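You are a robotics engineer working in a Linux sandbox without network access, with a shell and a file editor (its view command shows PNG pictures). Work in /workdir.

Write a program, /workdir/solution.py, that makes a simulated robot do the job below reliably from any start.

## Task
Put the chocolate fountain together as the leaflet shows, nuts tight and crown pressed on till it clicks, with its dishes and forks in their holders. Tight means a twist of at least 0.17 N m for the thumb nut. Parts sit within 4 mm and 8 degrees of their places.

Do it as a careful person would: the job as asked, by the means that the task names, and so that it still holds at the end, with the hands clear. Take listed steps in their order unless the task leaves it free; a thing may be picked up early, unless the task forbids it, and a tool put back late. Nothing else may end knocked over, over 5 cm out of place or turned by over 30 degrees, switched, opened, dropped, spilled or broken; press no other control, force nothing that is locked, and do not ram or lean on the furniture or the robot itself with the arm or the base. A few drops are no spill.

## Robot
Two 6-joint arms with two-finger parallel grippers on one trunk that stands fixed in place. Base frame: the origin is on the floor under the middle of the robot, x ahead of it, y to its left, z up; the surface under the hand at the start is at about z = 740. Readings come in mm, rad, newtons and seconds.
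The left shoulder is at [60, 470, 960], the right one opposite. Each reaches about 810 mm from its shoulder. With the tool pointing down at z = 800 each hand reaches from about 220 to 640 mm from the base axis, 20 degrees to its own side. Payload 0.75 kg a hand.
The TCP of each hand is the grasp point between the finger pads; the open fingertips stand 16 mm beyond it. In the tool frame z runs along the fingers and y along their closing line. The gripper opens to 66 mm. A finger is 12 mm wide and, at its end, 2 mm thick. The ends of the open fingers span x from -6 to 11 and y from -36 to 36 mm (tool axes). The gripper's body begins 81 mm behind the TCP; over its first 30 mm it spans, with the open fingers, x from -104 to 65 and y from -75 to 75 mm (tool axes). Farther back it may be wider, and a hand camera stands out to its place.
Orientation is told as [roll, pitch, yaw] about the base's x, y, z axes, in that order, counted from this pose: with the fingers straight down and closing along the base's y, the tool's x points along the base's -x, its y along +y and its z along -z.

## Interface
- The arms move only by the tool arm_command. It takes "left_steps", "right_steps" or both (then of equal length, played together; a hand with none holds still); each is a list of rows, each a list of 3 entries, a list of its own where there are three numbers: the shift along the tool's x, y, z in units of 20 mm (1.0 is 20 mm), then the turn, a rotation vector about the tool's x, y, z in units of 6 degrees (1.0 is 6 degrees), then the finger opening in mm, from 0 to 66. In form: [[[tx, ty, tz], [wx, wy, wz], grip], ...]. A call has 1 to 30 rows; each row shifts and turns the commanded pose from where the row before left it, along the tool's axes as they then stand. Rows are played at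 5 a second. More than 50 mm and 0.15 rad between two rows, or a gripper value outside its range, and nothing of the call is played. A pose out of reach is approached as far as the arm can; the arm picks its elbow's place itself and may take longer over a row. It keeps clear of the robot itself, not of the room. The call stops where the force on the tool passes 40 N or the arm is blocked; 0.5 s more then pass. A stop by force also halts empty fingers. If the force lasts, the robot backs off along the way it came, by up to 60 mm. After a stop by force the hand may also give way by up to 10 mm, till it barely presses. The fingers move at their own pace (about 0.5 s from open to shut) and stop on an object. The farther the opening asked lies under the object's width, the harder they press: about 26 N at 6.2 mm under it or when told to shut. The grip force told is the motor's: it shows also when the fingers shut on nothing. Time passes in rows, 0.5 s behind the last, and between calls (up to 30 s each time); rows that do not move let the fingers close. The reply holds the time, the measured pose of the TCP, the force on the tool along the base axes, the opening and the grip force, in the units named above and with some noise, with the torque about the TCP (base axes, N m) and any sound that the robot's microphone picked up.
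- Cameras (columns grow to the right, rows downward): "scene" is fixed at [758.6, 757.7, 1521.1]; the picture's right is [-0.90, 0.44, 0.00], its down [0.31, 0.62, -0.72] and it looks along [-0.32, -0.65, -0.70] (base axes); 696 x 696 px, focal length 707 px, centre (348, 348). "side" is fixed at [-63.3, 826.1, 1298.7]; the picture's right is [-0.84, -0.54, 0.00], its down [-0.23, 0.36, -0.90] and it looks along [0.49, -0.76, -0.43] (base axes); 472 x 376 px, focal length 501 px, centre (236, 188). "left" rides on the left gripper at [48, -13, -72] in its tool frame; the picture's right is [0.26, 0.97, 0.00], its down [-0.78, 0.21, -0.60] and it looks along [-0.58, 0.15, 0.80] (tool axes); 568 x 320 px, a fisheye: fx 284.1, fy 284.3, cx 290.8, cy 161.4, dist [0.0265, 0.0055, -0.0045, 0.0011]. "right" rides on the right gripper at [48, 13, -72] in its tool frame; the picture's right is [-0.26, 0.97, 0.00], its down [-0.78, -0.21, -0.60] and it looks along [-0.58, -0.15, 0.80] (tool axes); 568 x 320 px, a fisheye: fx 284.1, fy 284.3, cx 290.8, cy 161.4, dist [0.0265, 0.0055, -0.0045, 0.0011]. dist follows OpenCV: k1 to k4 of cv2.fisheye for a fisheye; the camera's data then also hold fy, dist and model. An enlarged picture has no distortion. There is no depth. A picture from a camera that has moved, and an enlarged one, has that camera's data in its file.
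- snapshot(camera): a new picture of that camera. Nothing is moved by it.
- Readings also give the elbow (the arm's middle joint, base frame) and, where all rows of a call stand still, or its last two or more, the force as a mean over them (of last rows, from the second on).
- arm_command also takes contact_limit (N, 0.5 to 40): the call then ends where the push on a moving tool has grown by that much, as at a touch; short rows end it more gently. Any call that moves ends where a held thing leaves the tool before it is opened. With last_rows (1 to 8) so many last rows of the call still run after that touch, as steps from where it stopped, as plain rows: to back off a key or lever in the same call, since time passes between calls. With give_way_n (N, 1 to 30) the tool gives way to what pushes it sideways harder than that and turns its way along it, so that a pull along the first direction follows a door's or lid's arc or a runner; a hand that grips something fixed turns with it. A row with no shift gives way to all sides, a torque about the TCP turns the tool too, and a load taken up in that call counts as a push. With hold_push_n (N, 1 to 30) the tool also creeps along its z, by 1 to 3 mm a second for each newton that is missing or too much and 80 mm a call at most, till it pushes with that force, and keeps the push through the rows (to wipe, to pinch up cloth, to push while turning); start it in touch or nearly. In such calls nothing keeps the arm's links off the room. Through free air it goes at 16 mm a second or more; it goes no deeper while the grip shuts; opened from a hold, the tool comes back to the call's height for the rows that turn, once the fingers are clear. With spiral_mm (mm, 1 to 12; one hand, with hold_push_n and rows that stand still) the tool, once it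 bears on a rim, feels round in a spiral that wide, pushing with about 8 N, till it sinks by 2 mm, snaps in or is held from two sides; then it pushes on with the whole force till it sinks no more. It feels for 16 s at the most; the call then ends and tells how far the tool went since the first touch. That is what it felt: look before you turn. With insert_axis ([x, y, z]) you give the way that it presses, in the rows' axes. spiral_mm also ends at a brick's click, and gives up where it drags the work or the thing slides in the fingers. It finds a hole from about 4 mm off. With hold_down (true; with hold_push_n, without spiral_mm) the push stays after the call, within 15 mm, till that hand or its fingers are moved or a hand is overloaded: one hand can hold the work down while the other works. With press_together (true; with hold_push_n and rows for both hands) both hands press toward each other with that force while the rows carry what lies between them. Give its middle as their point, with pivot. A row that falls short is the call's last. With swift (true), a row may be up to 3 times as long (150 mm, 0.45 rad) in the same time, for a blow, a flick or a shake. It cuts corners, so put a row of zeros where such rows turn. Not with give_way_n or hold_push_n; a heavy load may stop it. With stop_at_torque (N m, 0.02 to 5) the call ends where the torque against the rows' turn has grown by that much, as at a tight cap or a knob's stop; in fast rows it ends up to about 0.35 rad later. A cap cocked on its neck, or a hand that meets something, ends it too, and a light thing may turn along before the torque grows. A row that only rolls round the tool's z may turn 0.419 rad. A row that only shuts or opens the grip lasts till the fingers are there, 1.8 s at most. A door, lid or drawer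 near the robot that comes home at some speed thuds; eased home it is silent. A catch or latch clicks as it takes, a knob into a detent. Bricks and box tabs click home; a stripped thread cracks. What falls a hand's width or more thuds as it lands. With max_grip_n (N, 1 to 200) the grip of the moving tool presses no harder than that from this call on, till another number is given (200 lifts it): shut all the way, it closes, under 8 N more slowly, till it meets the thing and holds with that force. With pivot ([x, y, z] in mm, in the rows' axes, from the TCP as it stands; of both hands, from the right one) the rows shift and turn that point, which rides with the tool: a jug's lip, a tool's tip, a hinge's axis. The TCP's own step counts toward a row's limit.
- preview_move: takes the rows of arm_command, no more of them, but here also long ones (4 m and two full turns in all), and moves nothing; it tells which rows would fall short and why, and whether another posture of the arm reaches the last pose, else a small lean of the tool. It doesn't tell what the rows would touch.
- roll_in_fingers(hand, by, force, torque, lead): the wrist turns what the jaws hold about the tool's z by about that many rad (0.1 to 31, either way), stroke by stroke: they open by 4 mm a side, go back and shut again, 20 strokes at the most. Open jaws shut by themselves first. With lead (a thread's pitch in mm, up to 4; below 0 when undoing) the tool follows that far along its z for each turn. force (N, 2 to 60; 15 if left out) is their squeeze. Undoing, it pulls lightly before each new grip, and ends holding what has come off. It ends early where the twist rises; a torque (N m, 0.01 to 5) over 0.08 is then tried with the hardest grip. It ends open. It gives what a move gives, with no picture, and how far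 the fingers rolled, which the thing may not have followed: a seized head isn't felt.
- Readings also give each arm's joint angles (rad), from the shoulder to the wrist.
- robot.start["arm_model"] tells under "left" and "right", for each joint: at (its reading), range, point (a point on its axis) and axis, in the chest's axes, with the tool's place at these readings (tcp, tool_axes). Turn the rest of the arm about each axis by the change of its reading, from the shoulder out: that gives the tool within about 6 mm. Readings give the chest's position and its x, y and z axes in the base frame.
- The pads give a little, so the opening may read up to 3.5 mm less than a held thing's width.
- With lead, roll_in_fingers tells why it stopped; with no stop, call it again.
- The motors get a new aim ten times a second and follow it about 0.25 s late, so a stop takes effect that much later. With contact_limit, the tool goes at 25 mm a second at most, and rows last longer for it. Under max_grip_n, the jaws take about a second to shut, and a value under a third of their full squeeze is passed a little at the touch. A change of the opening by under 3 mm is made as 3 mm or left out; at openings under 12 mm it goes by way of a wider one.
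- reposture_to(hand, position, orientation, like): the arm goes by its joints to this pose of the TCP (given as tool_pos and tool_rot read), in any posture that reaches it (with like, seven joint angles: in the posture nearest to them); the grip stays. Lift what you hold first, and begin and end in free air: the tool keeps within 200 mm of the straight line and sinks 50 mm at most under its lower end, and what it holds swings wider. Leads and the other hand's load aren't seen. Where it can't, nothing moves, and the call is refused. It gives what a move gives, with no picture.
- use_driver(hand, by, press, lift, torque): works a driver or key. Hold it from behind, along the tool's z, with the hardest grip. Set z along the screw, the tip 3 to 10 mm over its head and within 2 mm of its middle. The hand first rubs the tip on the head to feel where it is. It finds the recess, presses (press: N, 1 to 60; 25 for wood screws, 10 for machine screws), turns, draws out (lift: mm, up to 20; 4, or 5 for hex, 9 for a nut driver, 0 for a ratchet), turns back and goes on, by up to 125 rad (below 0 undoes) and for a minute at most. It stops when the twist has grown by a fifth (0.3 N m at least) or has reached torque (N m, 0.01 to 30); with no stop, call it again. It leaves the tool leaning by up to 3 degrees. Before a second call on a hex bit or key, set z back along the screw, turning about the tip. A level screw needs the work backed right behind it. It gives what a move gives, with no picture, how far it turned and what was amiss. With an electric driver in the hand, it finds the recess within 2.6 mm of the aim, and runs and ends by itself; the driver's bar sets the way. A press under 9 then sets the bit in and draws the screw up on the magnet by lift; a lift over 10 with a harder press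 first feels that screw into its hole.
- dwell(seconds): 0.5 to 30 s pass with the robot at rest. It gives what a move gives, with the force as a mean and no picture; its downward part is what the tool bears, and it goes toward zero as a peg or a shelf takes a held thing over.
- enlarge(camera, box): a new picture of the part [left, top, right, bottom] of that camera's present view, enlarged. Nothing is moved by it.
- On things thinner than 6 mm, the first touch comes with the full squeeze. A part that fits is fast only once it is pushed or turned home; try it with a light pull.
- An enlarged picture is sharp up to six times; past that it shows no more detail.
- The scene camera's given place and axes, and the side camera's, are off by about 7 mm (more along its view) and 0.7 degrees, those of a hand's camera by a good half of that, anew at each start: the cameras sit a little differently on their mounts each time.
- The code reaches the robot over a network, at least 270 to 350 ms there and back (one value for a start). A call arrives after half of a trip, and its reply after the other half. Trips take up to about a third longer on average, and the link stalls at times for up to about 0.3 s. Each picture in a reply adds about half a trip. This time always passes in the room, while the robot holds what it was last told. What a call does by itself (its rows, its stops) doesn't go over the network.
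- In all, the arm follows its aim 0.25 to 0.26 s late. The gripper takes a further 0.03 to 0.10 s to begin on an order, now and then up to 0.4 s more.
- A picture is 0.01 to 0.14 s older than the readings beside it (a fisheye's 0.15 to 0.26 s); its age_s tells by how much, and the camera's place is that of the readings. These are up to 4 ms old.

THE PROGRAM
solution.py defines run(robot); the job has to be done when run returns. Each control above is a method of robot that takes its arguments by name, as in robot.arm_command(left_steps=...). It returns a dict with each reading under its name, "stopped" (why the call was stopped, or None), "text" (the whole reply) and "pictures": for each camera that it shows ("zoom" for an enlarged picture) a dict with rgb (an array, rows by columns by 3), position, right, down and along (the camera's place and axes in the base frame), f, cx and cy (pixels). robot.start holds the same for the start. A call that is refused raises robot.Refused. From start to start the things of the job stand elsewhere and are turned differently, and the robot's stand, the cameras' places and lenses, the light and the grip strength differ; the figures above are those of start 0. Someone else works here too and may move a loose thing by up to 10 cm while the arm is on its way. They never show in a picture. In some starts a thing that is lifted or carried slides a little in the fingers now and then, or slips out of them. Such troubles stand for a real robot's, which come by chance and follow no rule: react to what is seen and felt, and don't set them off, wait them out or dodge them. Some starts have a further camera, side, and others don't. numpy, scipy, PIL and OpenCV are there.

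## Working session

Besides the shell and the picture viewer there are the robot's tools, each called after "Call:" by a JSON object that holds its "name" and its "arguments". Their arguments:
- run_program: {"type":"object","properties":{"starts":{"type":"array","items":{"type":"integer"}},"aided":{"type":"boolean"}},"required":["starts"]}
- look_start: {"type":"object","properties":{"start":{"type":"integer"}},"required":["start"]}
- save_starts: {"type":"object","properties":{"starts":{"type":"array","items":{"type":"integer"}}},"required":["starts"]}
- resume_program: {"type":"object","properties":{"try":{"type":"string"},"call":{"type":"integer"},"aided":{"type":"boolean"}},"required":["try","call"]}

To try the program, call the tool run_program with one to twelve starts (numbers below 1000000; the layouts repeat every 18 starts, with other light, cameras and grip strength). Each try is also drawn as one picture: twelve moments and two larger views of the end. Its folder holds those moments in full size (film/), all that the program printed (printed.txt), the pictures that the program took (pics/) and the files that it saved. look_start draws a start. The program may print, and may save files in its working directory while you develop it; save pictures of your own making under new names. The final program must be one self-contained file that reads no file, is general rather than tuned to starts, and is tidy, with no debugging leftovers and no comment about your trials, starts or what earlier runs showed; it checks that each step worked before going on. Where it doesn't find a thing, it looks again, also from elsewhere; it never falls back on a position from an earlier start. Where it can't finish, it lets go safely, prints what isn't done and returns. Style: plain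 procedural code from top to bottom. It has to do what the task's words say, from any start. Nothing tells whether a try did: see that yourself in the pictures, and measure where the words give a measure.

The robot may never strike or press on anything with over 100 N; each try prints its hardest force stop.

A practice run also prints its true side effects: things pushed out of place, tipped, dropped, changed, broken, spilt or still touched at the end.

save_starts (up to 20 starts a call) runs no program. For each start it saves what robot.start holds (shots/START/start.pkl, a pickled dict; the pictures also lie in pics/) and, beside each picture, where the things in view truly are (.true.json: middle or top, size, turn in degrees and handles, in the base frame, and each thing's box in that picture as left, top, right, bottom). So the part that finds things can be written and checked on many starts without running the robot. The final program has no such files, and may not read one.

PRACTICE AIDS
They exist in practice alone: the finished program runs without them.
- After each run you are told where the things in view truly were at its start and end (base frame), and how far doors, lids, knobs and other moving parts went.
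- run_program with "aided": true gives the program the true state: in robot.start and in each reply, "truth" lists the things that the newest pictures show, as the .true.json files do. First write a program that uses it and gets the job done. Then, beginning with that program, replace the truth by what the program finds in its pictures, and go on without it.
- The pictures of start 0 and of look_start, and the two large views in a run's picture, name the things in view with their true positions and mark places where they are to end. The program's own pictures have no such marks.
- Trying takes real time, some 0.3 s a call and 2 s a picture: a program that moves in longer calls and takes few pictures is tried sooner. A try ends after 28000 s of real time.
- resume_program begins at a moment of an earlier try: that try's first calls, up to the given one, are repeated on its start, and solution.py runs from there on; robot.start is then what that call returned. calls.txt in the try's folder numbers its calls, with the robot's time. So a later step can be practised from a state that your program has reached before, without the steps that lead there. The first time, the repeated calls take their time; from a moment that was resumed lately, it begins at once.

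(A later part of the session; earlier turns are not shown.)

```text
truly, at the start (base frame, mm): fountain bowl middle [566.0, 303.0, 770.0], turned -89.0 degrees; fountain tower middle [328.0, 311.0, 837.0], turned 8.0 degrees; fountain auger middle [610.0, -80.0, 845.0], turned -90.0 degrees; large fountain tier middle [504.0, -302.0, 769.0], turned 4.0 degrees; medium fountain tier middle [321.0, -450.0, 769.0], turned 166.0 degrees; small fountain tier middle [327.0, -291.0, 769.0], turned 105.0 degrees; sprinkle dish middle [254.0, 81.0, 770.0], turned 88.0 degrees; sprinkle dish middle [300.0, -180.0, 770.0], turned -90.0 degrees; dipping fork middle [608.0, 158.0, 831.0], turned -90.0 degrees; dipping fork middle [610.0, 100.0, 831.0], turned -90.0 degrees; dipping fork middle [608.0, 38.0, 831.0], turned -90.0 degrees; dipping fork middle [608.0, -22.0, 831.0], turned -90.0 degrees; thumb nut middle [331.0, 86.0, 759.0], turned 21.0 degrees; thumb nut middle [292.0, 199.0, 759.0], turned 128.0 degrees; fountain crown middle [266.0, 10.0, 775.0], turned 19.0 degrees; fountain base middle [465.0, -20.0, 798.0], turned -90.0 degrees
truly, at the end (base frame, mm): fountain bowl middle [452.0, -32.0, 840.0], turned -94.0 degrees; fountain tower middle [452.0, -32.0, 910.0], turned 86.0 degrees; fountain auger middle [609.0, -81.0, 845.0], turned -90.0 degrees; large fountain tier middle [503.0, -303.0, 769.0], turned 4.0 degrees; medium fountain tier middle [320.0, -451.0, 769.0], turned 166.0 degrees; small fountain tier middle [326.0, -292.0, 769.0], turned 105.0 degrees; sprinkle dish middle [253.0, 80.0, 770.0], turned 88.0 degrees; sprinkle dish middle [299.0, -181.0, 770.0], turned -90.0 degrees; dipping fork middle [607.0, 154.0, 831.0], turned -97.0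 degrees; dipping fork middle [610.0, 99.0, 831.0], turned -90.0 degrees; dipping fork middle [607.0, 34.0, 831.0], turned -97.0 degrees; dipping fork middle [607.0, -26.0, 831.0], turned -97.0 degrees; thumb nut middle [447.0, -88.0, 837.0], turned 37.0 degrees; thumb nut middle [457.0, 24.0, 837.0], turned 169.0 degrees; fountain crown middle [265.0, 9.0, 775.0], turned 19.0 degrees; fountain base middle [452.0, -32.0, 798.0], turned -95.0 degrees
.32] w 23.2 lag 28.9 tw 0.15 []
[2126] screw nut right o149 0.87 n179 [ -5.88 -58.55  79.79] lean [0.02 0.03] yaw -0.00
[2131] stroke [-0.16  0.84  0.57] [-0.36  0.47  0.6 ] w 23.9 lag 37.3 tw 0.12 []
[2135] stroke [-1.03 -0.86 -0.17] [-0.29  0.54 -0.16] w 23.9 lag 51.0 tw 0.09 []
[2139] stroke [-1.23 -1.28  0.41] [-0.35  0.62  0.74] w 23.9 lag 48.5 tw 0.11 []
[2143] stroke [-0.37 -0.07 -0.78] [-0.35  0.22 -0.73] w 24.0 lag 53.4 tw 0.09 []
[2148] stroke [ 0.13 -0.73 -0.29] [-0.53  0.61 -0.23] w 23.9 lag 58.6 tw 0.12 []
[2152] stroke [ 0.46  0.62 -0.32] [-0.6   0.58 -0.13] w 24.0 lag 48.4 tw 0.09 []
[2153] screw nut right o150 0.90 n173 [ -6.01 -58.33  79.75] lean [ 0.04 -0.  ] yaw 0.00
[2158] stroke [-0.34 -0.26 -0.09] [-0.5  -0.48 -0.32] w 23.9 lag 34.6 tw 0.09 []
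[2162] stroke [-0.07 -0.77 -0.1 ] [-0.7  -0.45  0.09] w 24.0 lag 30.8 tw 0.11 []
[2166] stroke [-0.3   0.31 -0.11] [0.32 1.7  0.18] w 23.9 lag 26.0 tw 0.08 []
[2171] stroke [ 0.34 -0.32  1.08] [1.65 4.54 1.26] w 23.2 lag 28.0 tw 0.13 []
[2175] stroke [-0.39  0.27  0.58] [-0.17  0.53  0.24] w 23.9 lag 49.0 tw 0.09 []
[2179] stroke [-0.09 -0.07 -0.99] [-0.06  1.04 -0.64] w 24.0 lag 50.6 tw 0.13 []
[2181] screw nut right o151 0.89 n174 [ -5.84 -58.72  80.01] lean [0.04 0.05] yaw -0.00
[2185] stroke [ 1.02  0.6  -0.81] [-0.45  0.35 -0.99] w 23.9 lag 35.2 tw 0.13 []
[2190] stroke [-1.41  0.38 -0.05] [-0.75  0.18 -0.15] w 23.9 lag 54.3 tw 0.10 []
[2194] stroke [-0.26  0.04 -0.02] [-0.74  0.15  0.03] w 23.9 lag 22.8 tw 0.05 []
[2199] stroke [-0.65 -0.62 -0.1 ] [-0.81  0.09  0.26] w 23.9 lag 25.1 tw 0.10 []
[2203] stroke [-0.03 -0.29  0.68] [-0.58  0.73  0.64] w 23.9 lag 26.2 tw 0.09 []
[2208] stroke [0.55 0.11 1.06] [-0.99 -0.06  1.12] w 23.9 lag 49.0 tw 0.10 []
[2209] screw nut right o152 0.91 n172 [ -5.95 -58.55  79.77] lean [0.04 0.  ] yaw 0.00
[2214] stroke [ 0.09 -1.18  0.51] [-0.42  0.92  0.08] w 24.0 lag 58.5 tw 0.10 []
[2218] stroke [-1.33  0.25 -0.76] [-0.49  0.56 -0.56] w 23.9 lag 17.7 tw 0.12 []
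[2222] stroke [0.29 0.04 1.47] [1.53 5.06 1.53] w 23.0 lag 22.7 tw 0.11 []
[2226] stroke [-0.65 -0.54 -0.49] [ 1.62  4.67 -0.14] w 23.2 lag 27.5 tw 0.12 []
[2231] stroke [-0.12 -0.18 -0.22] [-0.31  0.97 -0.41] w 23.9 lag 30.0 tw 0.15 []
[2235] stroke [ 0.65 -0.51 -0.79] [ 1.29  4.54 -0.63] w 23.3 lag 26.3 tw 0.14 []
[2236] screw nut right o153 0.87 n178 [ -6.07 -58.94  79.92] lean [0.05 0.05] yaw -0.00
[2236] TROUBLE the right nut does not run down its stud
[2236] CHECKPOINT trouble call 1158
ENOUGH

start 97: the program ran to its end; ended at 2301 s after 1286 calls; force stops 0; side effects: none; picture: runs/037_start97/film.png
truly, at the start (base frame, mm): fountain bowl middle [586.0, 382.0, 770.0], turned -63.0 degrees; fountain tower middle [380.0, 349.0, 837.0], turned 101.0 degrees; fountain auger middle [660.0, -30.0, 845.0], turned -90.0 degrees; large fountain tier middle [582.0, -262.0, 769.0], turned -84.0 degrees; medium fountain tier middle [478.0, -446.0, 769.0], turned 39.0 degrees; small fountain tier middle [318.0, -312.0, 769.0], turned -175.0 degrees; sprinkle dish middle [331.0, -25.0, 770.0], turned 2.0 degrees; sprinkle dish middle [315.0, -144.0, 770.0], turned -135.0 degrees; dipping fork middle [658.0, 208.0, 831.0], turned -90.0 degrees; dipping fork middle [660.0, 153.0, 831.0], turned -90.0 degrees; dipping fork middle [658.0, 88.0, 831.0], turned -90.0 degrees; dipping fork middle [659.0, 28.0, 831.0], turned -90.0 degrees; thumb nut middle [302.0, 159.0, 759.0], turned 123.0 degrees; thumb nut middle [314.0, 338.0, 759.0], turned -98.0 degrees; fountain crown middle [310.0, 222.0, 775.0], turned -97.0 degrees; fountain base middle [515.0, 30.0, 798.0], turned -90.0 degrees
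truly, at the end (base frame, mm): fountain bowl middle [501.0, 37.0, 840.0], turned -86.0 degrees; fountain tower middle [501.0, 37.0, 910.0], turned 94.0 degrees; fountain auger middle [500.0, 37.0, 921.0], turned -112.0 degrees; large fountain tier middle [502.0, 38.0, 886.0], turned -65.0 degrees; medium fountain tier middle [502.0, 38.0, 922.0], turned -171.0 degrees; small fountain tier middle [501.0, 38.0, 958.0], turned -69.0 degrees; sprinkle dish middle [493.0, 188.0, 782.0], turned 6.0 degrees; sprinkle dish middle [511.0, -114.0, 782.0], turned 166.0 degrees; dipping fork middle [705.0, 196.0, 773.0], turned -173.0 degrees; dipping fork middle [572.0, -83.0, 843.0], turned -164.0 degrees; dipping fork middle [657.0, 85.0, 831.0], turned -97.0 degrees; dipping fork middle [657.0, 25.0, 831.0], turned -97.0 degrees; thumb nut middle [505.0, -19.0, 837.0], turned 109.0 degrees; thumb nut middle [498.0, 93.0, 837.0], turned -84.0 degrees; fountain crown middle [501.0, 37.0, 1008.0], turned 27.0 degrees; fountain base middle [501.0, 37.0, 798.0], turned -86.0 degrees
16 167.04  53.06] lean [ 0.54 -0.27] yaw 0.00
[2208] MEASURED fork [-3.15  0.84 52.28] [ 0.51 -0.14] True
[2214] swing fork scene o482 0.28 n138 [146.57 163.05  46.62] lean [10.36  0.75] yaw -0.45
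[2214] swing fork side o483 0.28 n138 [146.57 163.05  46.62] lean [10.36  0.75] yaw -0.45
[2214] measure fork scene o484 0.11 n78 [167.26 166.51  43.41] lean [ 0.34 -0.09] yaw 0.01
[2214]   scene fails left 0.0 0
[2214] measure fork side o486 0.26 n50 [168.75 166.25  44.64] lean [ 0.18 -0.  ] yaw 0.01
[2214] MEASURED fork [-0.88  0.14 44.36] [ 0.39 -0.08] True
[2220] peck aim [0. 0.] hover [-0.88  0.14 44.36] got [ 0.6   1.82 35.66] [-3.1  1.6 -1.9]
[2223] swing fork scene o487 0.26 n127 [152.96 166.13  -1.06] lean [7.52 0.6 ] yaw -0.25
[2223] swing fork side o488 0.26 n127 [152.96 166.13  -1.06] lean [7.52 0.6 ] yaw -0.25
[2223] measure fork scene o489 0.11 n68 [168.51 168.    -2.45] lean [-0.19 -0.19] yaw 0.07
[2223]   scene fails left 0.0 0
[2223] measure fork side o491 0.24 n56 [169.33 167.79  -2.43] lean [ 0.03 -0.13] yaw 0.07
[2223] MEASURED fork [-0.15  1.51 -2.06] [-0.03 -0.08] True
[2238] BASE 0.75 579 [-0.14  0.07 -0.  ] lean [-0. -0.] yaw -0.03
[2238] PLAN fork left direct 1.1 [168.83 168.32  -2.75] [ -64. -124.   12.]
[2238] lean fork scene o492 0.14 n191 [166.8  169.96  -2.32] lean [ 7.61 -7.62] yaw 0.60
[2238] lean fork side o493 0.14 n191 [166.8  169.96  -2.32] lean [ 7.61 -7.62] yaw 0.60
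[2254] close fork left o494 0.16 n93 [169.4  167.03  -2.58] lean [-2.55  3.3 ] yaw 0.01
[2254] TROUBLE the fork is not where it was
[2261] BASE 0.75 573 [-0.02  0.01 -0.  ] lean [-0. -0.] yaw -0.01
[2261] PLAN fork left direct 1.1 [168.83 168.33  -2.75] [ -64. -124.   12.]
[2261] lean fork scene o495 0.14 n188 [169.21 171.24  -2.53] lean [-0.67 -9.15] yaw 0.20
[2261] lean fork side o496 0.14 n188 [169.21 171.24  -2.53] lean [-0.67 -9.15] yaw 0.20
[2277] close fork left o497 0.16 n94 [169.43 167.43  -2.71] lean [-1.97  2.49] yaw 0.16
[2277] TROUBLE the fork is not where it was
[2285] BASE 0.76 571 [-0.   -0.02 -0.  ] lean [-0. -0.] yaw -0.01
[2285] PLAN fork left direct 1.1 [168.82 168.36  -2.75] [ -64. -124.   12.]
[2285] lean fork scene o498 0.14 n189 [169.35 171.3   -2.62] lean [-0.82 -9.21] yaw -0.05
[2285] lean fork side o499 0.14 n189 [169.35 171.3   -2.62] lean [-0.82 -9.21] yaw -0.05
[2300] close fork left o500 0.16 n105 [168.84 169.26  -2.65] lean [ 0.08 -3.25] yaw 0.21
[2300] TROUBLE the fork is not where it was
[2300] CHECKPOINT trouble call 1286
ENOUGH
```

```bash
cd /workdir
for s in 26 45 65 85 105 24 46 20 39 58 77 97; do echo "== $s $(ls runs/037_start$s/pics | grep -c side)"; grep -n "TROUBLE\|TEXT\|While\|PLAN.*relay\|The " runs/037_start$s/printed.txt | grep -v "TEXT \['stops so far" | cut -c1-210 | head -12; done
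```

```text
== 26 2
8:[114] TROUBLE the left arm was stopped in row 9 (left hand): the held thing left the tool; the commanded pose is now the measured one
11:While clearing the left hand: the bowl is not seen in the left hand
14:While clearing the left hand: the bowl is not seen in the left hand
17:While clearing the left hand: the bowl is not seen in the left hand
20:[139] TROUBLE the bowl is not where it was
23:While clearing the left hand: the bowl is not seen in the left hand
26:While clearing the left hand: the bowl is not seen in the left hand
29:While clearing the left hand: the bowl is not seen in the left hand
159:[683] PLAN nut left relay 12.3 [-234.74  220.79    0.2 ] [-144.73   59.75   19.98]
311:   TEXT ['the right wrist leant on something, up to 11 N', 'stops so far: 1'] ['the right wrist leant on something, up to 11 N', 'stops so far']
312:[1319] TROUBLE the right arm was stopped in row 14 (right hand): the arm was blocked; the commanded pose is now the measured one
317:   TEXT ['the right wrist leant on something, up to 15 N', 'stops so far: 2'] ['the right wrist leant on something, up to 15 N', 'stops so far']
== 45 2
186:[805] PLAN nut left relay 10.0 [-235.22  142.31    0.07] [-184.5   120.21   19.98]
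360:   TEXT ['heard: snap'] ['heard']
411:[1738] TROUBLE the right arm was stopped in row 6 (right hand): the arm was blocked; the commanded pose is now the measured one
415:While clearing the right hand: the right arm was stopped in row 6 (right hand): the held thing left the tool; the commanded pose is now the measured one
421:[1756] PLAN fork left relay 3.3 [144.71 123.11  -0.  ] [-64. 124.  12.]
595:[2100] TROUBLE the fork is not to be found
597:[2100] TROUBLE the fork is not to be found
599:[2100] TROUBLE the fork is not to be found
== 65 2
8:[102] TROUBLE the bowl is not where it was
16:[144] TROUBLE the left arm was stopped in row 6 (left hand): the held thing left the tool; the commanded pose is now the measured one
19:While clearing the left hand: the bowl is not seen in the left hand
22:While clearing the left hand: the bowl is not seen in the left hand
25:While clearing the left hand: the bowl is not seen in the left hand
28:[169] TROUBLE the bowl is not where it was
31:While clearing the left hand: the bowl is not seen in the left hand
34:While clearing the left hand: the bowl is not seen in the left hand
37:While clearing the left hand: the bowl is not seen in the left hand
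39:[190] TROUBLE there is no free way for the left arm
== 85 2
7:[122] TROUBLE the bowl is not where it was
144:[644] PLAN nut left relay 11.0 [-242.09  -70.04    0.78] [-184.5    89.94   19.98]
336:   TEXT ['heard: snap'] ['heard']
368:[1603] PLAN fork left relay 2.4 [146.9  120.73  -0.  ] [ -64. -124.   12.]
487:The fountain is complete.
== 105 2
9:   TEXT ['heard: thud'] ['heard']
10:[120] TROUBLE the left arm was stopped in row 16 (left hand): the held thing left the tool; the commanded pose is now the measured one
13:While clearing the left hand: the bowl is not seen in the left hand
16:While clearing the left hand: the bowl is not seen in the left hand
19:While clearing the left hand: the bowl is not seen in the left hand
22:[148] TROUBLE the bowl is not where it was
25:While clearing the left hand: the bowl is not seen in the left hand
28:While clearing the left hand: the bowl is not seen in the left hand
31:While clearing the left hand: the bowl is not seen in the left hand
33:[253] TROUBLE the bowl is not to be found
36:While clearing the left hand: the bowl is not seen in the left hand
39:While clearing the left hand: the bowl is not seen in the left hand
== 24 2
10:[116] TROUBLE the bowl is not seen in the left hand
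15:While clearing the left hand: the bowl is not seen in the left hand
20:While clearing the left hand: the bowl is not seen in the left hand
23:While clearing the left hand: the bowl is not seen in the left hand
26:[146] TROUBLE the bowl is not where it was
29:While clearing the left hand: the bowl is not seen in the left hand
32:While clearing the left hand: the bowl is not seen in the left hand
35:While clearing the left hand: the bowl is not seen in the left hand
39:[173] TROUBLE there is no free way for the left arm
== 46 2
141:[645] PLAN nut left relay 9.9 [-219.62   67.62   -4.54] [-180.   60.    1.]
257:   TEXT ['right hand out of reach, approached as far as the arm can: row 2 (row 2: joint 2 at its end (1 is at the shoulder); short by 6.0 mm and 0.017 rad)'] []
258:[1124] TROUBLE the right arm was out of reach
347:   TEXT ['heard: snap'] ['heard']
356:   TEXT ['heard: thud, thud'] ['heard']
357:[1524] TROUBLE the left arm was stopped in row 10 (left hand): the held thing left the tool; the commanded pose is now the measured one
359:[1612] PLAN dish right relay 4.8 [ -40.37 -299.39   -0.2 ] [-160.  -60.    0.]
391:[1836] TROUBLE the dish is not to be found
393:[1924] TROUBLE the dish is not to be found
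== 20 2
134:[600] PLAN nut left relay 11.1 [-70.69 261.23  -0.34] [-140.   90.    0.]
353:   TEXT ['heard: snap'] ['heard']
393:[1597] PLAN fork left relay 2.6 [144.88 121.11  -0.  ] [ -64. -124.   12.]
520:The fountain is complete.
== 39 2
142:[637] PLAN nut left relay 10.2 [-119.47  116.67    0.55] [-160. -150.    0.]
284:[1202] TROUBLE the right arm was stopped in row 10 (right hand): the force on the tool passed its limit at 40 N (the readings are from after the stop); the commanded pose is now the measured one
305:[1239] TROUBLE there is no free way for the right arm
306:While clearing the right hand: there is no free way for the right arm
307:While clearing the right hand: there is no free way for the right arm
308:While clearing the right hand: there is no free way for the right arm
313:[1239] TROUBLE there is no free way for the right arm
314:While clearing the right hand: there is no free way for the right arm
315:While clearing the right hand: there is no free way for the right arm
316:While clearing the right hand: there is no free way for the right arm
321:[1239] TROUBLE there is no free way for the right arm
== 58 2
314:[1361] TROUBLE the right arm was stopped in row 6 (right hand): the held thing left the tool; the commanded pose is now the measured one
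349:   TEXT ['heard: snap'] ['heard']
383:[1647] PLAN fork left relay 2.7 [163.34 103.49   0.  ] [ -64. -124.   12.]
468:[1927] TROUBLE the fork is not where it was
474:[1952] TROUBLE the fork is not where it was
480:[1978] TROUBLE the fork is not where it was
== 77 2
7:[106] TROUBLE the bowl is not where it was
220:[995] TROUBLE the right arm was stopped in row 6 (right hand): the held thing left the tool; the commanded pose is now the measured one
376:[1607] TROUBLE the right nut does not run down its stud
533:[2236] TROUBLE the right nut does not run down its stud
== 97 2
383:   TEXT ['heard: snap'] ['heard']
518:[1787] PLAN fork left relay 2.6 [165.5  103.58  -0.  ] [ -64. -124.   12.]
634:[2123] TROUBLE the left arm did not get to its goal
698:[2254] TROUBLE the fork is not where it was
704:[2277] TROUBLE the fork is not where it was
710:[2300] TROUBLE the fork is not where it was
```

```bash
cd /workdir && for s in 26 65 105 24; do echo "== $s"; head -16 runs/037_start$s/printed.txt | cut -c1-170; done; ls runs/037_start26 runs/037_start26/film; sed -n 30,48p runs/037_start26/calls.txt | cut -c1-200
```

```text
== 26
[79] CHECKPOINT cal call 29
[79] BASE 0.73 1267 [-0.04  0.04 -0.  ] lean [-0.  0.] yaw 0.01
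[93] above bowl left o11 0.90 n289 [ 81.84 327.51  -1.25] lean [0.1  0.06] yaw 21.11
[93] PLAN bowl left direct 1.2 [ 81.84 327.51  -1.25] [ 0.  0. 70.]
[102] close bowl left o12 0.90 n167 [ 80.86 327.59  -1.37] lean [0.22 0.09] yaw 20.89
[105] close bowl left o13 0.83 n120 [ 80.67 327.18  -1.7 ] lean [0.26 0.16] yaw 20.98
[111] miss [0.89 0.54 0.23] width 1.8
[114] TROUBLE the left arm was stopped in row 9 (left hand): the held thing left the tool; the commanded pose is now the measured one
[120] held bowl left o14 0.22 n117 [ 47.8  395.3   48.83] lean [-4.37  6.08] yaw 26.86
[120] held bowl left o15 0.19 n114 [ 46.17 395.24  50.35] lean [2.17 8.8 ] yaw 27.30
While clearing the left hand: the bowl is not seen in the left hand
[126] held bowl left o16 0.22 n119 [ 47.48 396.7   49.48] lean [-4.87  5.08] yaw 27.39
[126] held bowl left o17 0.23 n110 [ 45.23 394.25  54.2 ] lean [-1.35  7.  ] yaw 25.97
While clearing the left hand: the bowl is not seen in the left hand
[131] held bowl left o18 0.22 n120 [ 48.96 395.9   47.97] lean [-4.02  6.74] yaw 28.02
[131] held bowl left o19 0.17 n109 [ 47.78 394.    56.55] lean [-13.87  -5.65] yaw 22.44
== 65
[49] cam right v10 FAILED
[76] CHECKPOINT cal call 29
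[76] BASE 0.76 1260 [-0.01 -0.06  0.  ] lean [-0. -0.] yaw -0.00
[92] above bowl left o11 0.90 n291 [ 51.4  362.29  -0.24] lean [-0.16  0.09] yaw 158.95
[92] PLAN bowl left direct 1.1 [ 51.4  362.29  -0.24] [ 0.  0. 70.]
[100] close bowl left o12 0.93 n155 [ 51.3  362.6   -0.58] lean [-0.12  0.08] yaw 158.99
[102] close bowl left o13 0.13 n138 [ 55.94 358.42  -0.37] lean [-0.12  0.13] yaw 152.25
[102] TROUBLE the bowl is not where it was
[110] BASE 0.76 1255 [0.01 0.04 0.  ] lean [-0. -0.] yaw -0.00
[118] above bowl left o14 0.92 n288 [ -9.54 380.98  -0.2 ] lean [-0.16  0.23] yaw 159.30
[118] PLAN bowl left direct 1.1 [ -9.54 380.98  -0.2 ] [ 0.  0. 70.]
[125] close bowl left o15 0.94 n161 [-10.07 382.08  -0.72] lean [-0.06  0.16] yaw 159.22
[128] close bowl left o16 0.94 n146 [-10.   381.99  -0.87] lean [-0.04  0.12] yaw 159.26
[137] miss [-0.22 -0.19 -0.33] width 1.8
[140] held bowl left o17 0.84 n138 [-18.9  382.81  43.85] lean [ 0.35 -1.2 ] yaw 155.92
[144] TROUBLE the left arm was stopped in row 6 (left hand): the held thing left the tool; the commanded pose is now the measured one
== 105
[77] CHECKPOINT cal call 29
[77] BASE 0.76 1294 [0.05 0.03 0.  ] lean [-0. -0.] yaw -0.00
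[94] above bowl left o11 0.90 n301 [ 59.81 358.2   -0.16] lean [-0.07 -0.14] yaw 125.04
[94] PLAN bowl left direct 1.4 [ 59.81 358.2   -0.16] [ 0.  0. 70.]
[103] close bowl left o12 0.94 n159 [ 60.32 358.11  -0.08] lean [-0.03 -0.16] yaw 125.02
[106] close bowl left o13 0.93 n139 [ 60.22 358.11  -0.33] lean [-0.02 -0.17] yaw 125.05
[112] miss [ 0.88 -1.01  0.76] width 1.5
[115] held bowl left o14 0.84 n112 [ 66.18 359.93  45.82] lean [ 0.06 -1.82] yaw 128.20
   TEXT ['heard: thud'] ['heard']
[120] TROUBLE the left arm was stopped in row 16 (left hand): the held thing left the tool; the commanded pose is now the measured one
[129] held bowl left o15 0.17 n76 [  3.54 418.33  46.63] lean [2.71 9.88] yaw 160.68
[129] held bowl left o16 0.19 n69 [  4.08 419.17  51.58] lean [ 7.8  12.38] yaw 162.20
While clearing the left hand: the bowl is not seen in the left hand
[136] held bowl left o17 0.18 n73 [  2.45 420.49  48.22] lean [ 3.27 10.73] yaw 160.15
[136] held bowl left o18 0.20 n70 [  0.08 418.9   54.91] lean [ 6.12 11.83] yaw 158.80
While clearing the left hand: the bowl is not seen in the left hand
== 24
[78] CHECKPOINT cal call 29
[78] BASE 0.77 1194 [ 0.04  0.01 -0.  ] lean [0. 0.] yaw -0.00
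[97] above bowl left o11 0.83 n291 [102.86 325.57  -0.22] lean [-0.11  0.13] yaw 101.51
[97] PLAN bowl left direct 1.7 [102.86 325.57  -0.22] [ 0.  0. 70.]
[104] close bowl left o12 0.83 n249 [102.47 325.63  -0.61] lean [-0.13  0.17] yaw 101.57
[107] close bowl left o13 0.79 n181 [102.38 325.19  -0.59] lean [-0.06  0.09] yaw 101.62
[113] miss [-0.08  0.31  1.05] width 3.0
[116] held bowl left o14 0.26 n110 [ 95.7  328.42  46.69] lean [-1.01  1.76] yaw 104.35
[116] held bowl left o15 0.31 n139 [ 95.95 322.28  23.26] lean [6.1  5.29] yaw 102.32
[116] TROUBLE the bowl is not seen in the left hand
[122] held bowl left o16 0.37 n129 [ 93.48 387.34  14.25] lean [5.87 6.  ] yaw 104.05
[122] held bowl left o17 0.80 n137 [ 95.14 385.9   12.33] lean [5.16 7.37] yaw 102.11
[125] held bowl left o18 0.31 n155 [ 95.87 387.27  14.51] lean [4.38 6.48] yaw 103.44
[125] held bowl left o19 0.31 n160 [ 96.56 386.94  12.61] lean [6.25 5.33] yaw 102.41
While clearing the left hand: the bowl is not seen in the left hand
[130] held bowl left o20 0.25 n159 [ 94.52 386.64  17.  ] lean [3.03 7.14] yaw 104.17
runs/037_start26:
calls.txt
cp_00.pkl
cp_00p.pkl
cp_01.pkl
cp_01p.pkl
cp_02.pkl
cp_02p.pkl
cp_03.pkl
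cp_03p.pkl
cp_04.pkl
cp_04p.pkl
cp_05.pkl
cp_05p.pkl
cp_cal.pkl
cp_trouble.pkl
film
film.png
ov
pics
printed.txt
solution.py
views.pkl

runs/037_start26/film:
00_0s.png
01_42s.png
02_86s.png
03_161s.png
04_226s.png
05_326s.png
06_451s.png
07_620s.png
08_815s.png
09_1005s.png
10_1176s.png
11_1331s.png
30 79.2 s enlarge
31 79.7 s enlarge
32 80.5 s enlarge
33 86.5 s enlarge
34 93.3 s arm_command
35 93.7 s enlarge
36 101.5 s arm_command
37 101.9 s enlarge
38 104.7 s arm_command
39 105.1 s enlarge
40 107.7 s arm_command
41 109.6 s arm_command
42 110.9 s arm_command
43 114.0 s arm_command
44 119.5 s arm_command
45 119.9 s enlarge
46 125.5 s arm_command
47 125.9 s enlarge
48 131.4 s arm_command
```

View /workdir/runs/037_start105/film.png

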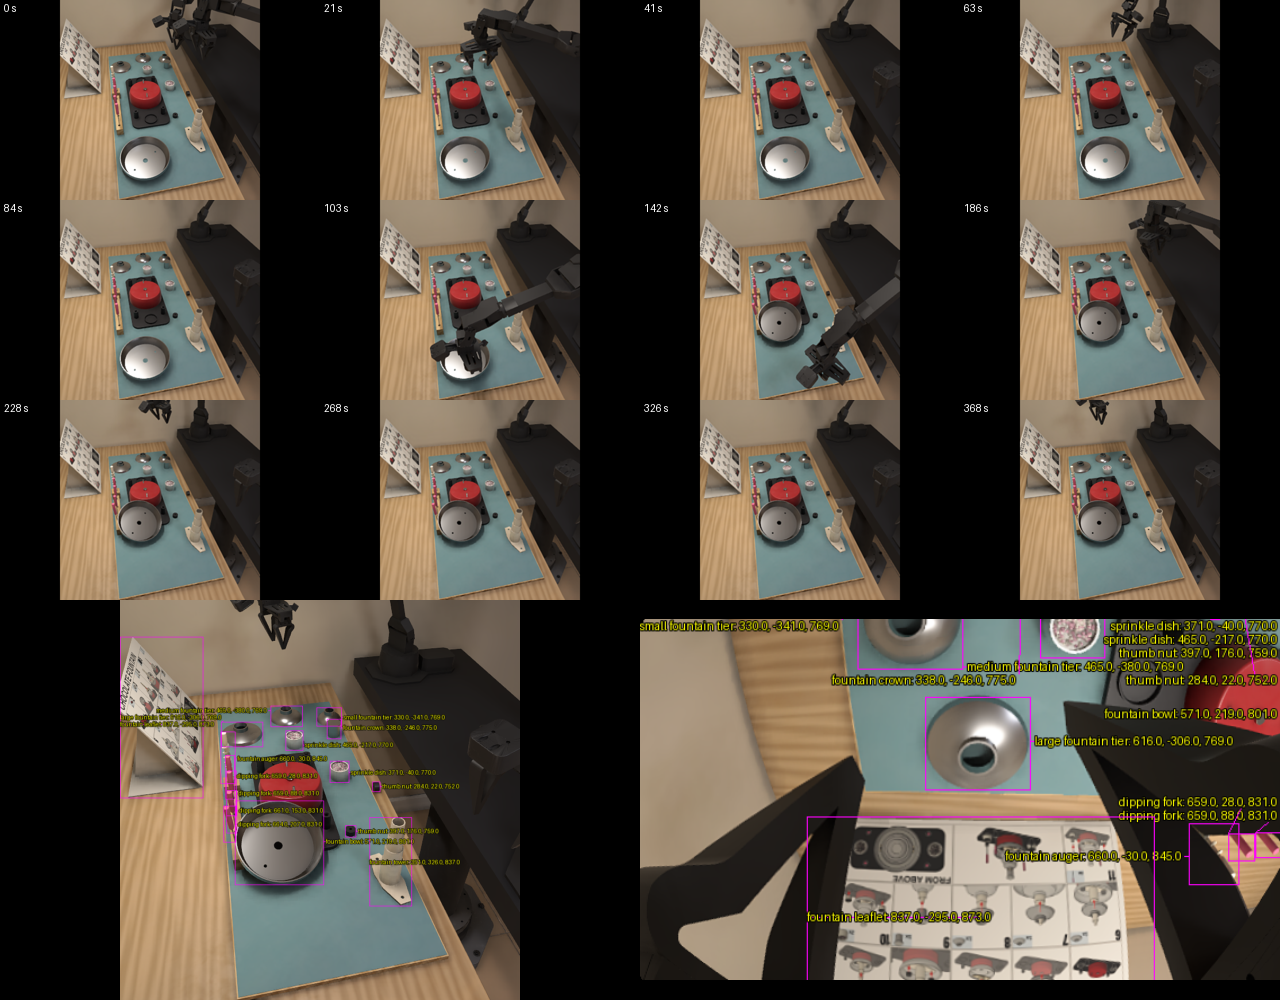

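```bash
cd /workdir && f() { echo "== $1"; sed -n "$2p" runs/037_start$1/printed.txt | grep -v "TEXT \['stops so" | cut -c1-165; }; f 46 351,360; f 58 309,320; f 77 214,226; f 45 403,423; f 39 276,286; f 46 251,262
```

```text
== 46
[1493] PLAN dish left direct 2.9 [-181.68  -68.39    0.04] [  0. 152.  12.]
[1506] close dish left o210 0.87 n268 [-181.55  -68.74   -0.1 ] lean [0.   0.03] yaw -0.49
[1509] close dish left o211 0.88 n277 [-181.63  -68.93   -0.26] lean [0.04 0.  ] yaw -0.49
[1515] miss [-0.21  0.77 -1.04] width 49.8
[1519] held dish left o212 0.73 n271 [-181.39  -68.56   50.27] lean [-0.37  0.12] yaw -0.28
   TEXT ['heard: thud, thud'] ['heard']
[1524] TROUBLE the left arm was stopped in row 10 (left hand): the held thing left the tool; the commanded pose is now the measured one
[1533] BASE 0.77 605 [-0.01  0.02 -0.  ] lean [ 0. -0.] yaw -0.00
[1612] PLAN dish right relay 4.8 [ -40.37 -299.39   -0.2 ] [-160.  -60.    0.]
[1640] close dish right o213 0.92 n235 [ -40.09 -301.08   -0.51] lean [-0.16 -0.03] yaw -0.49
== 58
[1335] PLAN small tier right direct 3.0 [-143.56 -259.97   -0.02] [  0.04   0.47 188.89]
[1344] close small tier right o169 0.84 n222 [-145.68 -260.7    -0.46] lean [-0.1  -0.04] yaw -3.67
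[1347] close small tier right o170 0.91 n222 [-145.57 -260.44   -0.46] lean [-0.1  -0.01] yaw -3.67
[1354] miss [1.19 0.41 0.67] width 33.8
[1358] held small tier right o171 0.84 n190 [-141.49 -259.52   49.82] lean [-0.92 -0.16] yaw -3.96
[1361] TROUBLE the right arm was stopped in row 6 (right hand): the held thing left the tool; the commanded pose is now the measured one
[1371] BASE 0.79 841 [0. 0. 0.] lean [0. 0.] yaw 0.00
[1371] PLAN small tier right direct 2.9 [-127.8  -249.1    -0.09] [  0.04   0.47 188.89]
[1381] close small tier right o172 0.84 n219 [-128.65 -248.63   -0.51] lean [-0.08 -0.  ] yaw -0.00
[1384] close small tier right o173 0.88 n212 [-129.02 -248.47   -0.41] lean [-0.03 -0.06] yaw -0.00
[1391] miss [ 1.44 -0.    0.39] width 33.8
[1394] held small tier right o174 0.86 n187 [-126.01 -248.03   52.38] lean [-0.46 -0.15] yaw -0.10
== 77
[971] stroke [-0.58 -0.48 -0.35] [-0.98 -1.1  -0.02] w 23.8 lag 43.2 tw 0.16 []
[975] stroke [-0.75  0.46 -0.46] [-1.45 -2.37 -0.25] w 23.8 lag 34.6 tw 0.22 []
[979] stroke [-0.36  0.37  0.11] [-1.57 -1.6   0.27] w 23.8 lag 41.0 tw 0.16 []
[984] stroke [ 0.38  0.14 -0.37] [-1.5  -1.82 -0.17] w 23.8 lag 25.1 tw 0.21 []
[985] screw nut right o107 0.86 n189 [ -3.49 -57.4   79.92] lean [ 0.03 -0.01] yaw -0.00
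[990] stroke [-2.18  0.4  -0.54] [-2.43  3.26 -0.64] w 21.8 lag 48.0 tw 0.19 []
[995] TROUBLE the right arm was stopped in row 6 (right hand): the held thing left the tool; the commanded pose is now the measured one
[1006] BASE 0.29 642 [-0.42 -0.53 -0.  ] lean [-0. -0.] yaw -0.83
[1006] BASE 0.76 637 [-8.11 -6.73 -0.  ] lean [-0.  0.] yaw -2.62
[1016] screw nut right o108 0.78 n212 [ -0.7  -55.02  79.89] lean [0.01 0.01] yaw -0.00
[1035] stroke [ 1.4  -0.91 -0.13] [-0.91 -0.5  -0.81] w 23.8 lag 25.5 tw 0.18 []
[1039] stroke [-0.02 -0.36 -0.7 ] [-0.72  0.38 -0.77] w 23.8 lag 38.6 tw 0.15 []
[1044] stroke [ 0.69  0.03 -1.18] [-1.11 -1.47 -1.25] w 23.8 lag 39.7 tw 0.16 []
== 45
[1700] lean fork side o241 0.76 n158 [145.19   4.16   0.15] lean [-1.82 -5.07] yaw -1.39
[1720] close fork right o242 0.89 n74 [145.05   3.19   0.41] lean [-1.25 -3.31] yaw -1.75
[1724] close fork right o243 0.92 n72 [145.1    3.48   0.03] lean [-1.83 -4.13] yaw -2.00
[1730] miss [-0.39  0.65  0.95] width 10.8
[1733] held fork right o244 0.92 n65 [139.41  -3.86   2.51] lean [-0.11 -0.91] yaw -1.92
[1733] swing fork scene o245 0.56 n155 [142.79   3.94   3.65] lean [-1.98 -3.91] yaw -2.07
[1733] swing fork side o246 0.56 n155 [142.79   3.94   3.65] lean [-1.98 -3.91] yaw -2.07
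[1738] TROUBLE the right arm was stopped in row 6 (right hand): the arm was blocked; the commanded pose is now the measured one
[1738] swing fork scene o247 0.41 n168 [140.55   4.43  10.38] lean [-1.42 -5.53] yaw -2.25
[1738] swing fork side o248 0.41 n168 [140.55   4.43  10.38] lean [-1.42 -5.53] yaw -2.25
While clearing the right hand: the right arm was stopped in row 6 (right hand): the held thing left the tool; the commanded pose is now the measured one
[1756] BASE 0.81 634 [-0.03 -0.03 -0.  ] lean [-0. -0.] yaw -0.01
[1756] PLAN fork left relay 3.3 [144.71 123.11  -0.  ] [-64. 124.  12.]
[1756] lean fork scene o249 0.78 n113 [144.1  120.93   0.06] lean [2.36 4.26] yaw 1.34
[1756] lean fork side o250 0.78 n113 [144.1  120.93   0.06] lean [2.36 4.26] yaw 1.34
== 39
[1187] MEASURED bowl [-0.01  0.03  0.03] [0.   0.05] True
[1187] MEASURED tower [-0.02  0.22 -0.23] [0.09 0.03] True
[1187] CHECKPOINT 03 call 631
[1187] BASE 0.80 745 [ 0.02 -0.01  0.  ] lean [0. 0.] yaw -0.00
[1187] PLAN auger right direct 4.7 [144.86 -58.22  -0.  ] [ 0.    0.83 75.46]
[1187] lean auger scene o129 0.61 n569 [145.27 -58.42  -0.61] lean [-0.15 -0.37] yaw -27.50
[1187] lean auger side o130 0.61 n569 [145.27 -58.42  -0.61] lean [-0.15 -0.37] yaw -27.50
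[1202] TROUBLE the right arm was stopped in row 10 (right hand): the force on the tool passed its limit at 40 N (the readings are from after the stop); the commanded
== 46
[1096] BASE 0.77 589 [ 0.01 -0.04  0.  ] lean [ 0. -0.] yaw 0.00
[1096] PLAN auger right direct 5.2 [144.5  -61.08   0.  ] [ 0.06  0.33 75.43]
[1096] lean auger scene o121 0.59 n330 [144.62 -61.52   0.45] lean [0.19 0.11] yaw 27.35
[1096] lean auger side o122 0.59 n330 [144.62 -61.52   0.45] lean [0.19 0.11] yaw 27.35
[1118] close auger right o123 0.65 n148 [144.85 -61.73   0.45] lean [-0.37  0.75] yaw 25.67
[1121] close auger right o124 0.63 n244 [145.71 -62.15   0.69] lean [-0.24  1.01] yaw 19.75
   TEXT ['right hand out of reach, approached as far as the arm can: row 2 (row 2: joint 2 at its end (1 is at the shoulder); short by 6.0 mm and 0.017 rad)'] []
[1124] TROUBLE the right arm was out of reach
[1138] BASE 0.77 589 [-0.01  0.01 -0.  ] lean [ 0. -0.] yaw -0.00
[1138] PLAN auger right direct 5.5 [145.72 -62.14   0.69] [ 0.06  0.33 75.43]
[1138] lean auger scene o125 0.60 n329 [144.29 -61.86   0.38] lean [0.51 0.76] yaw 12.90
[1138] lean auger side o126 0.60 n329 [144.29 -61.86   0.38] lean [0.51 0.76] yaw 12.90
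```

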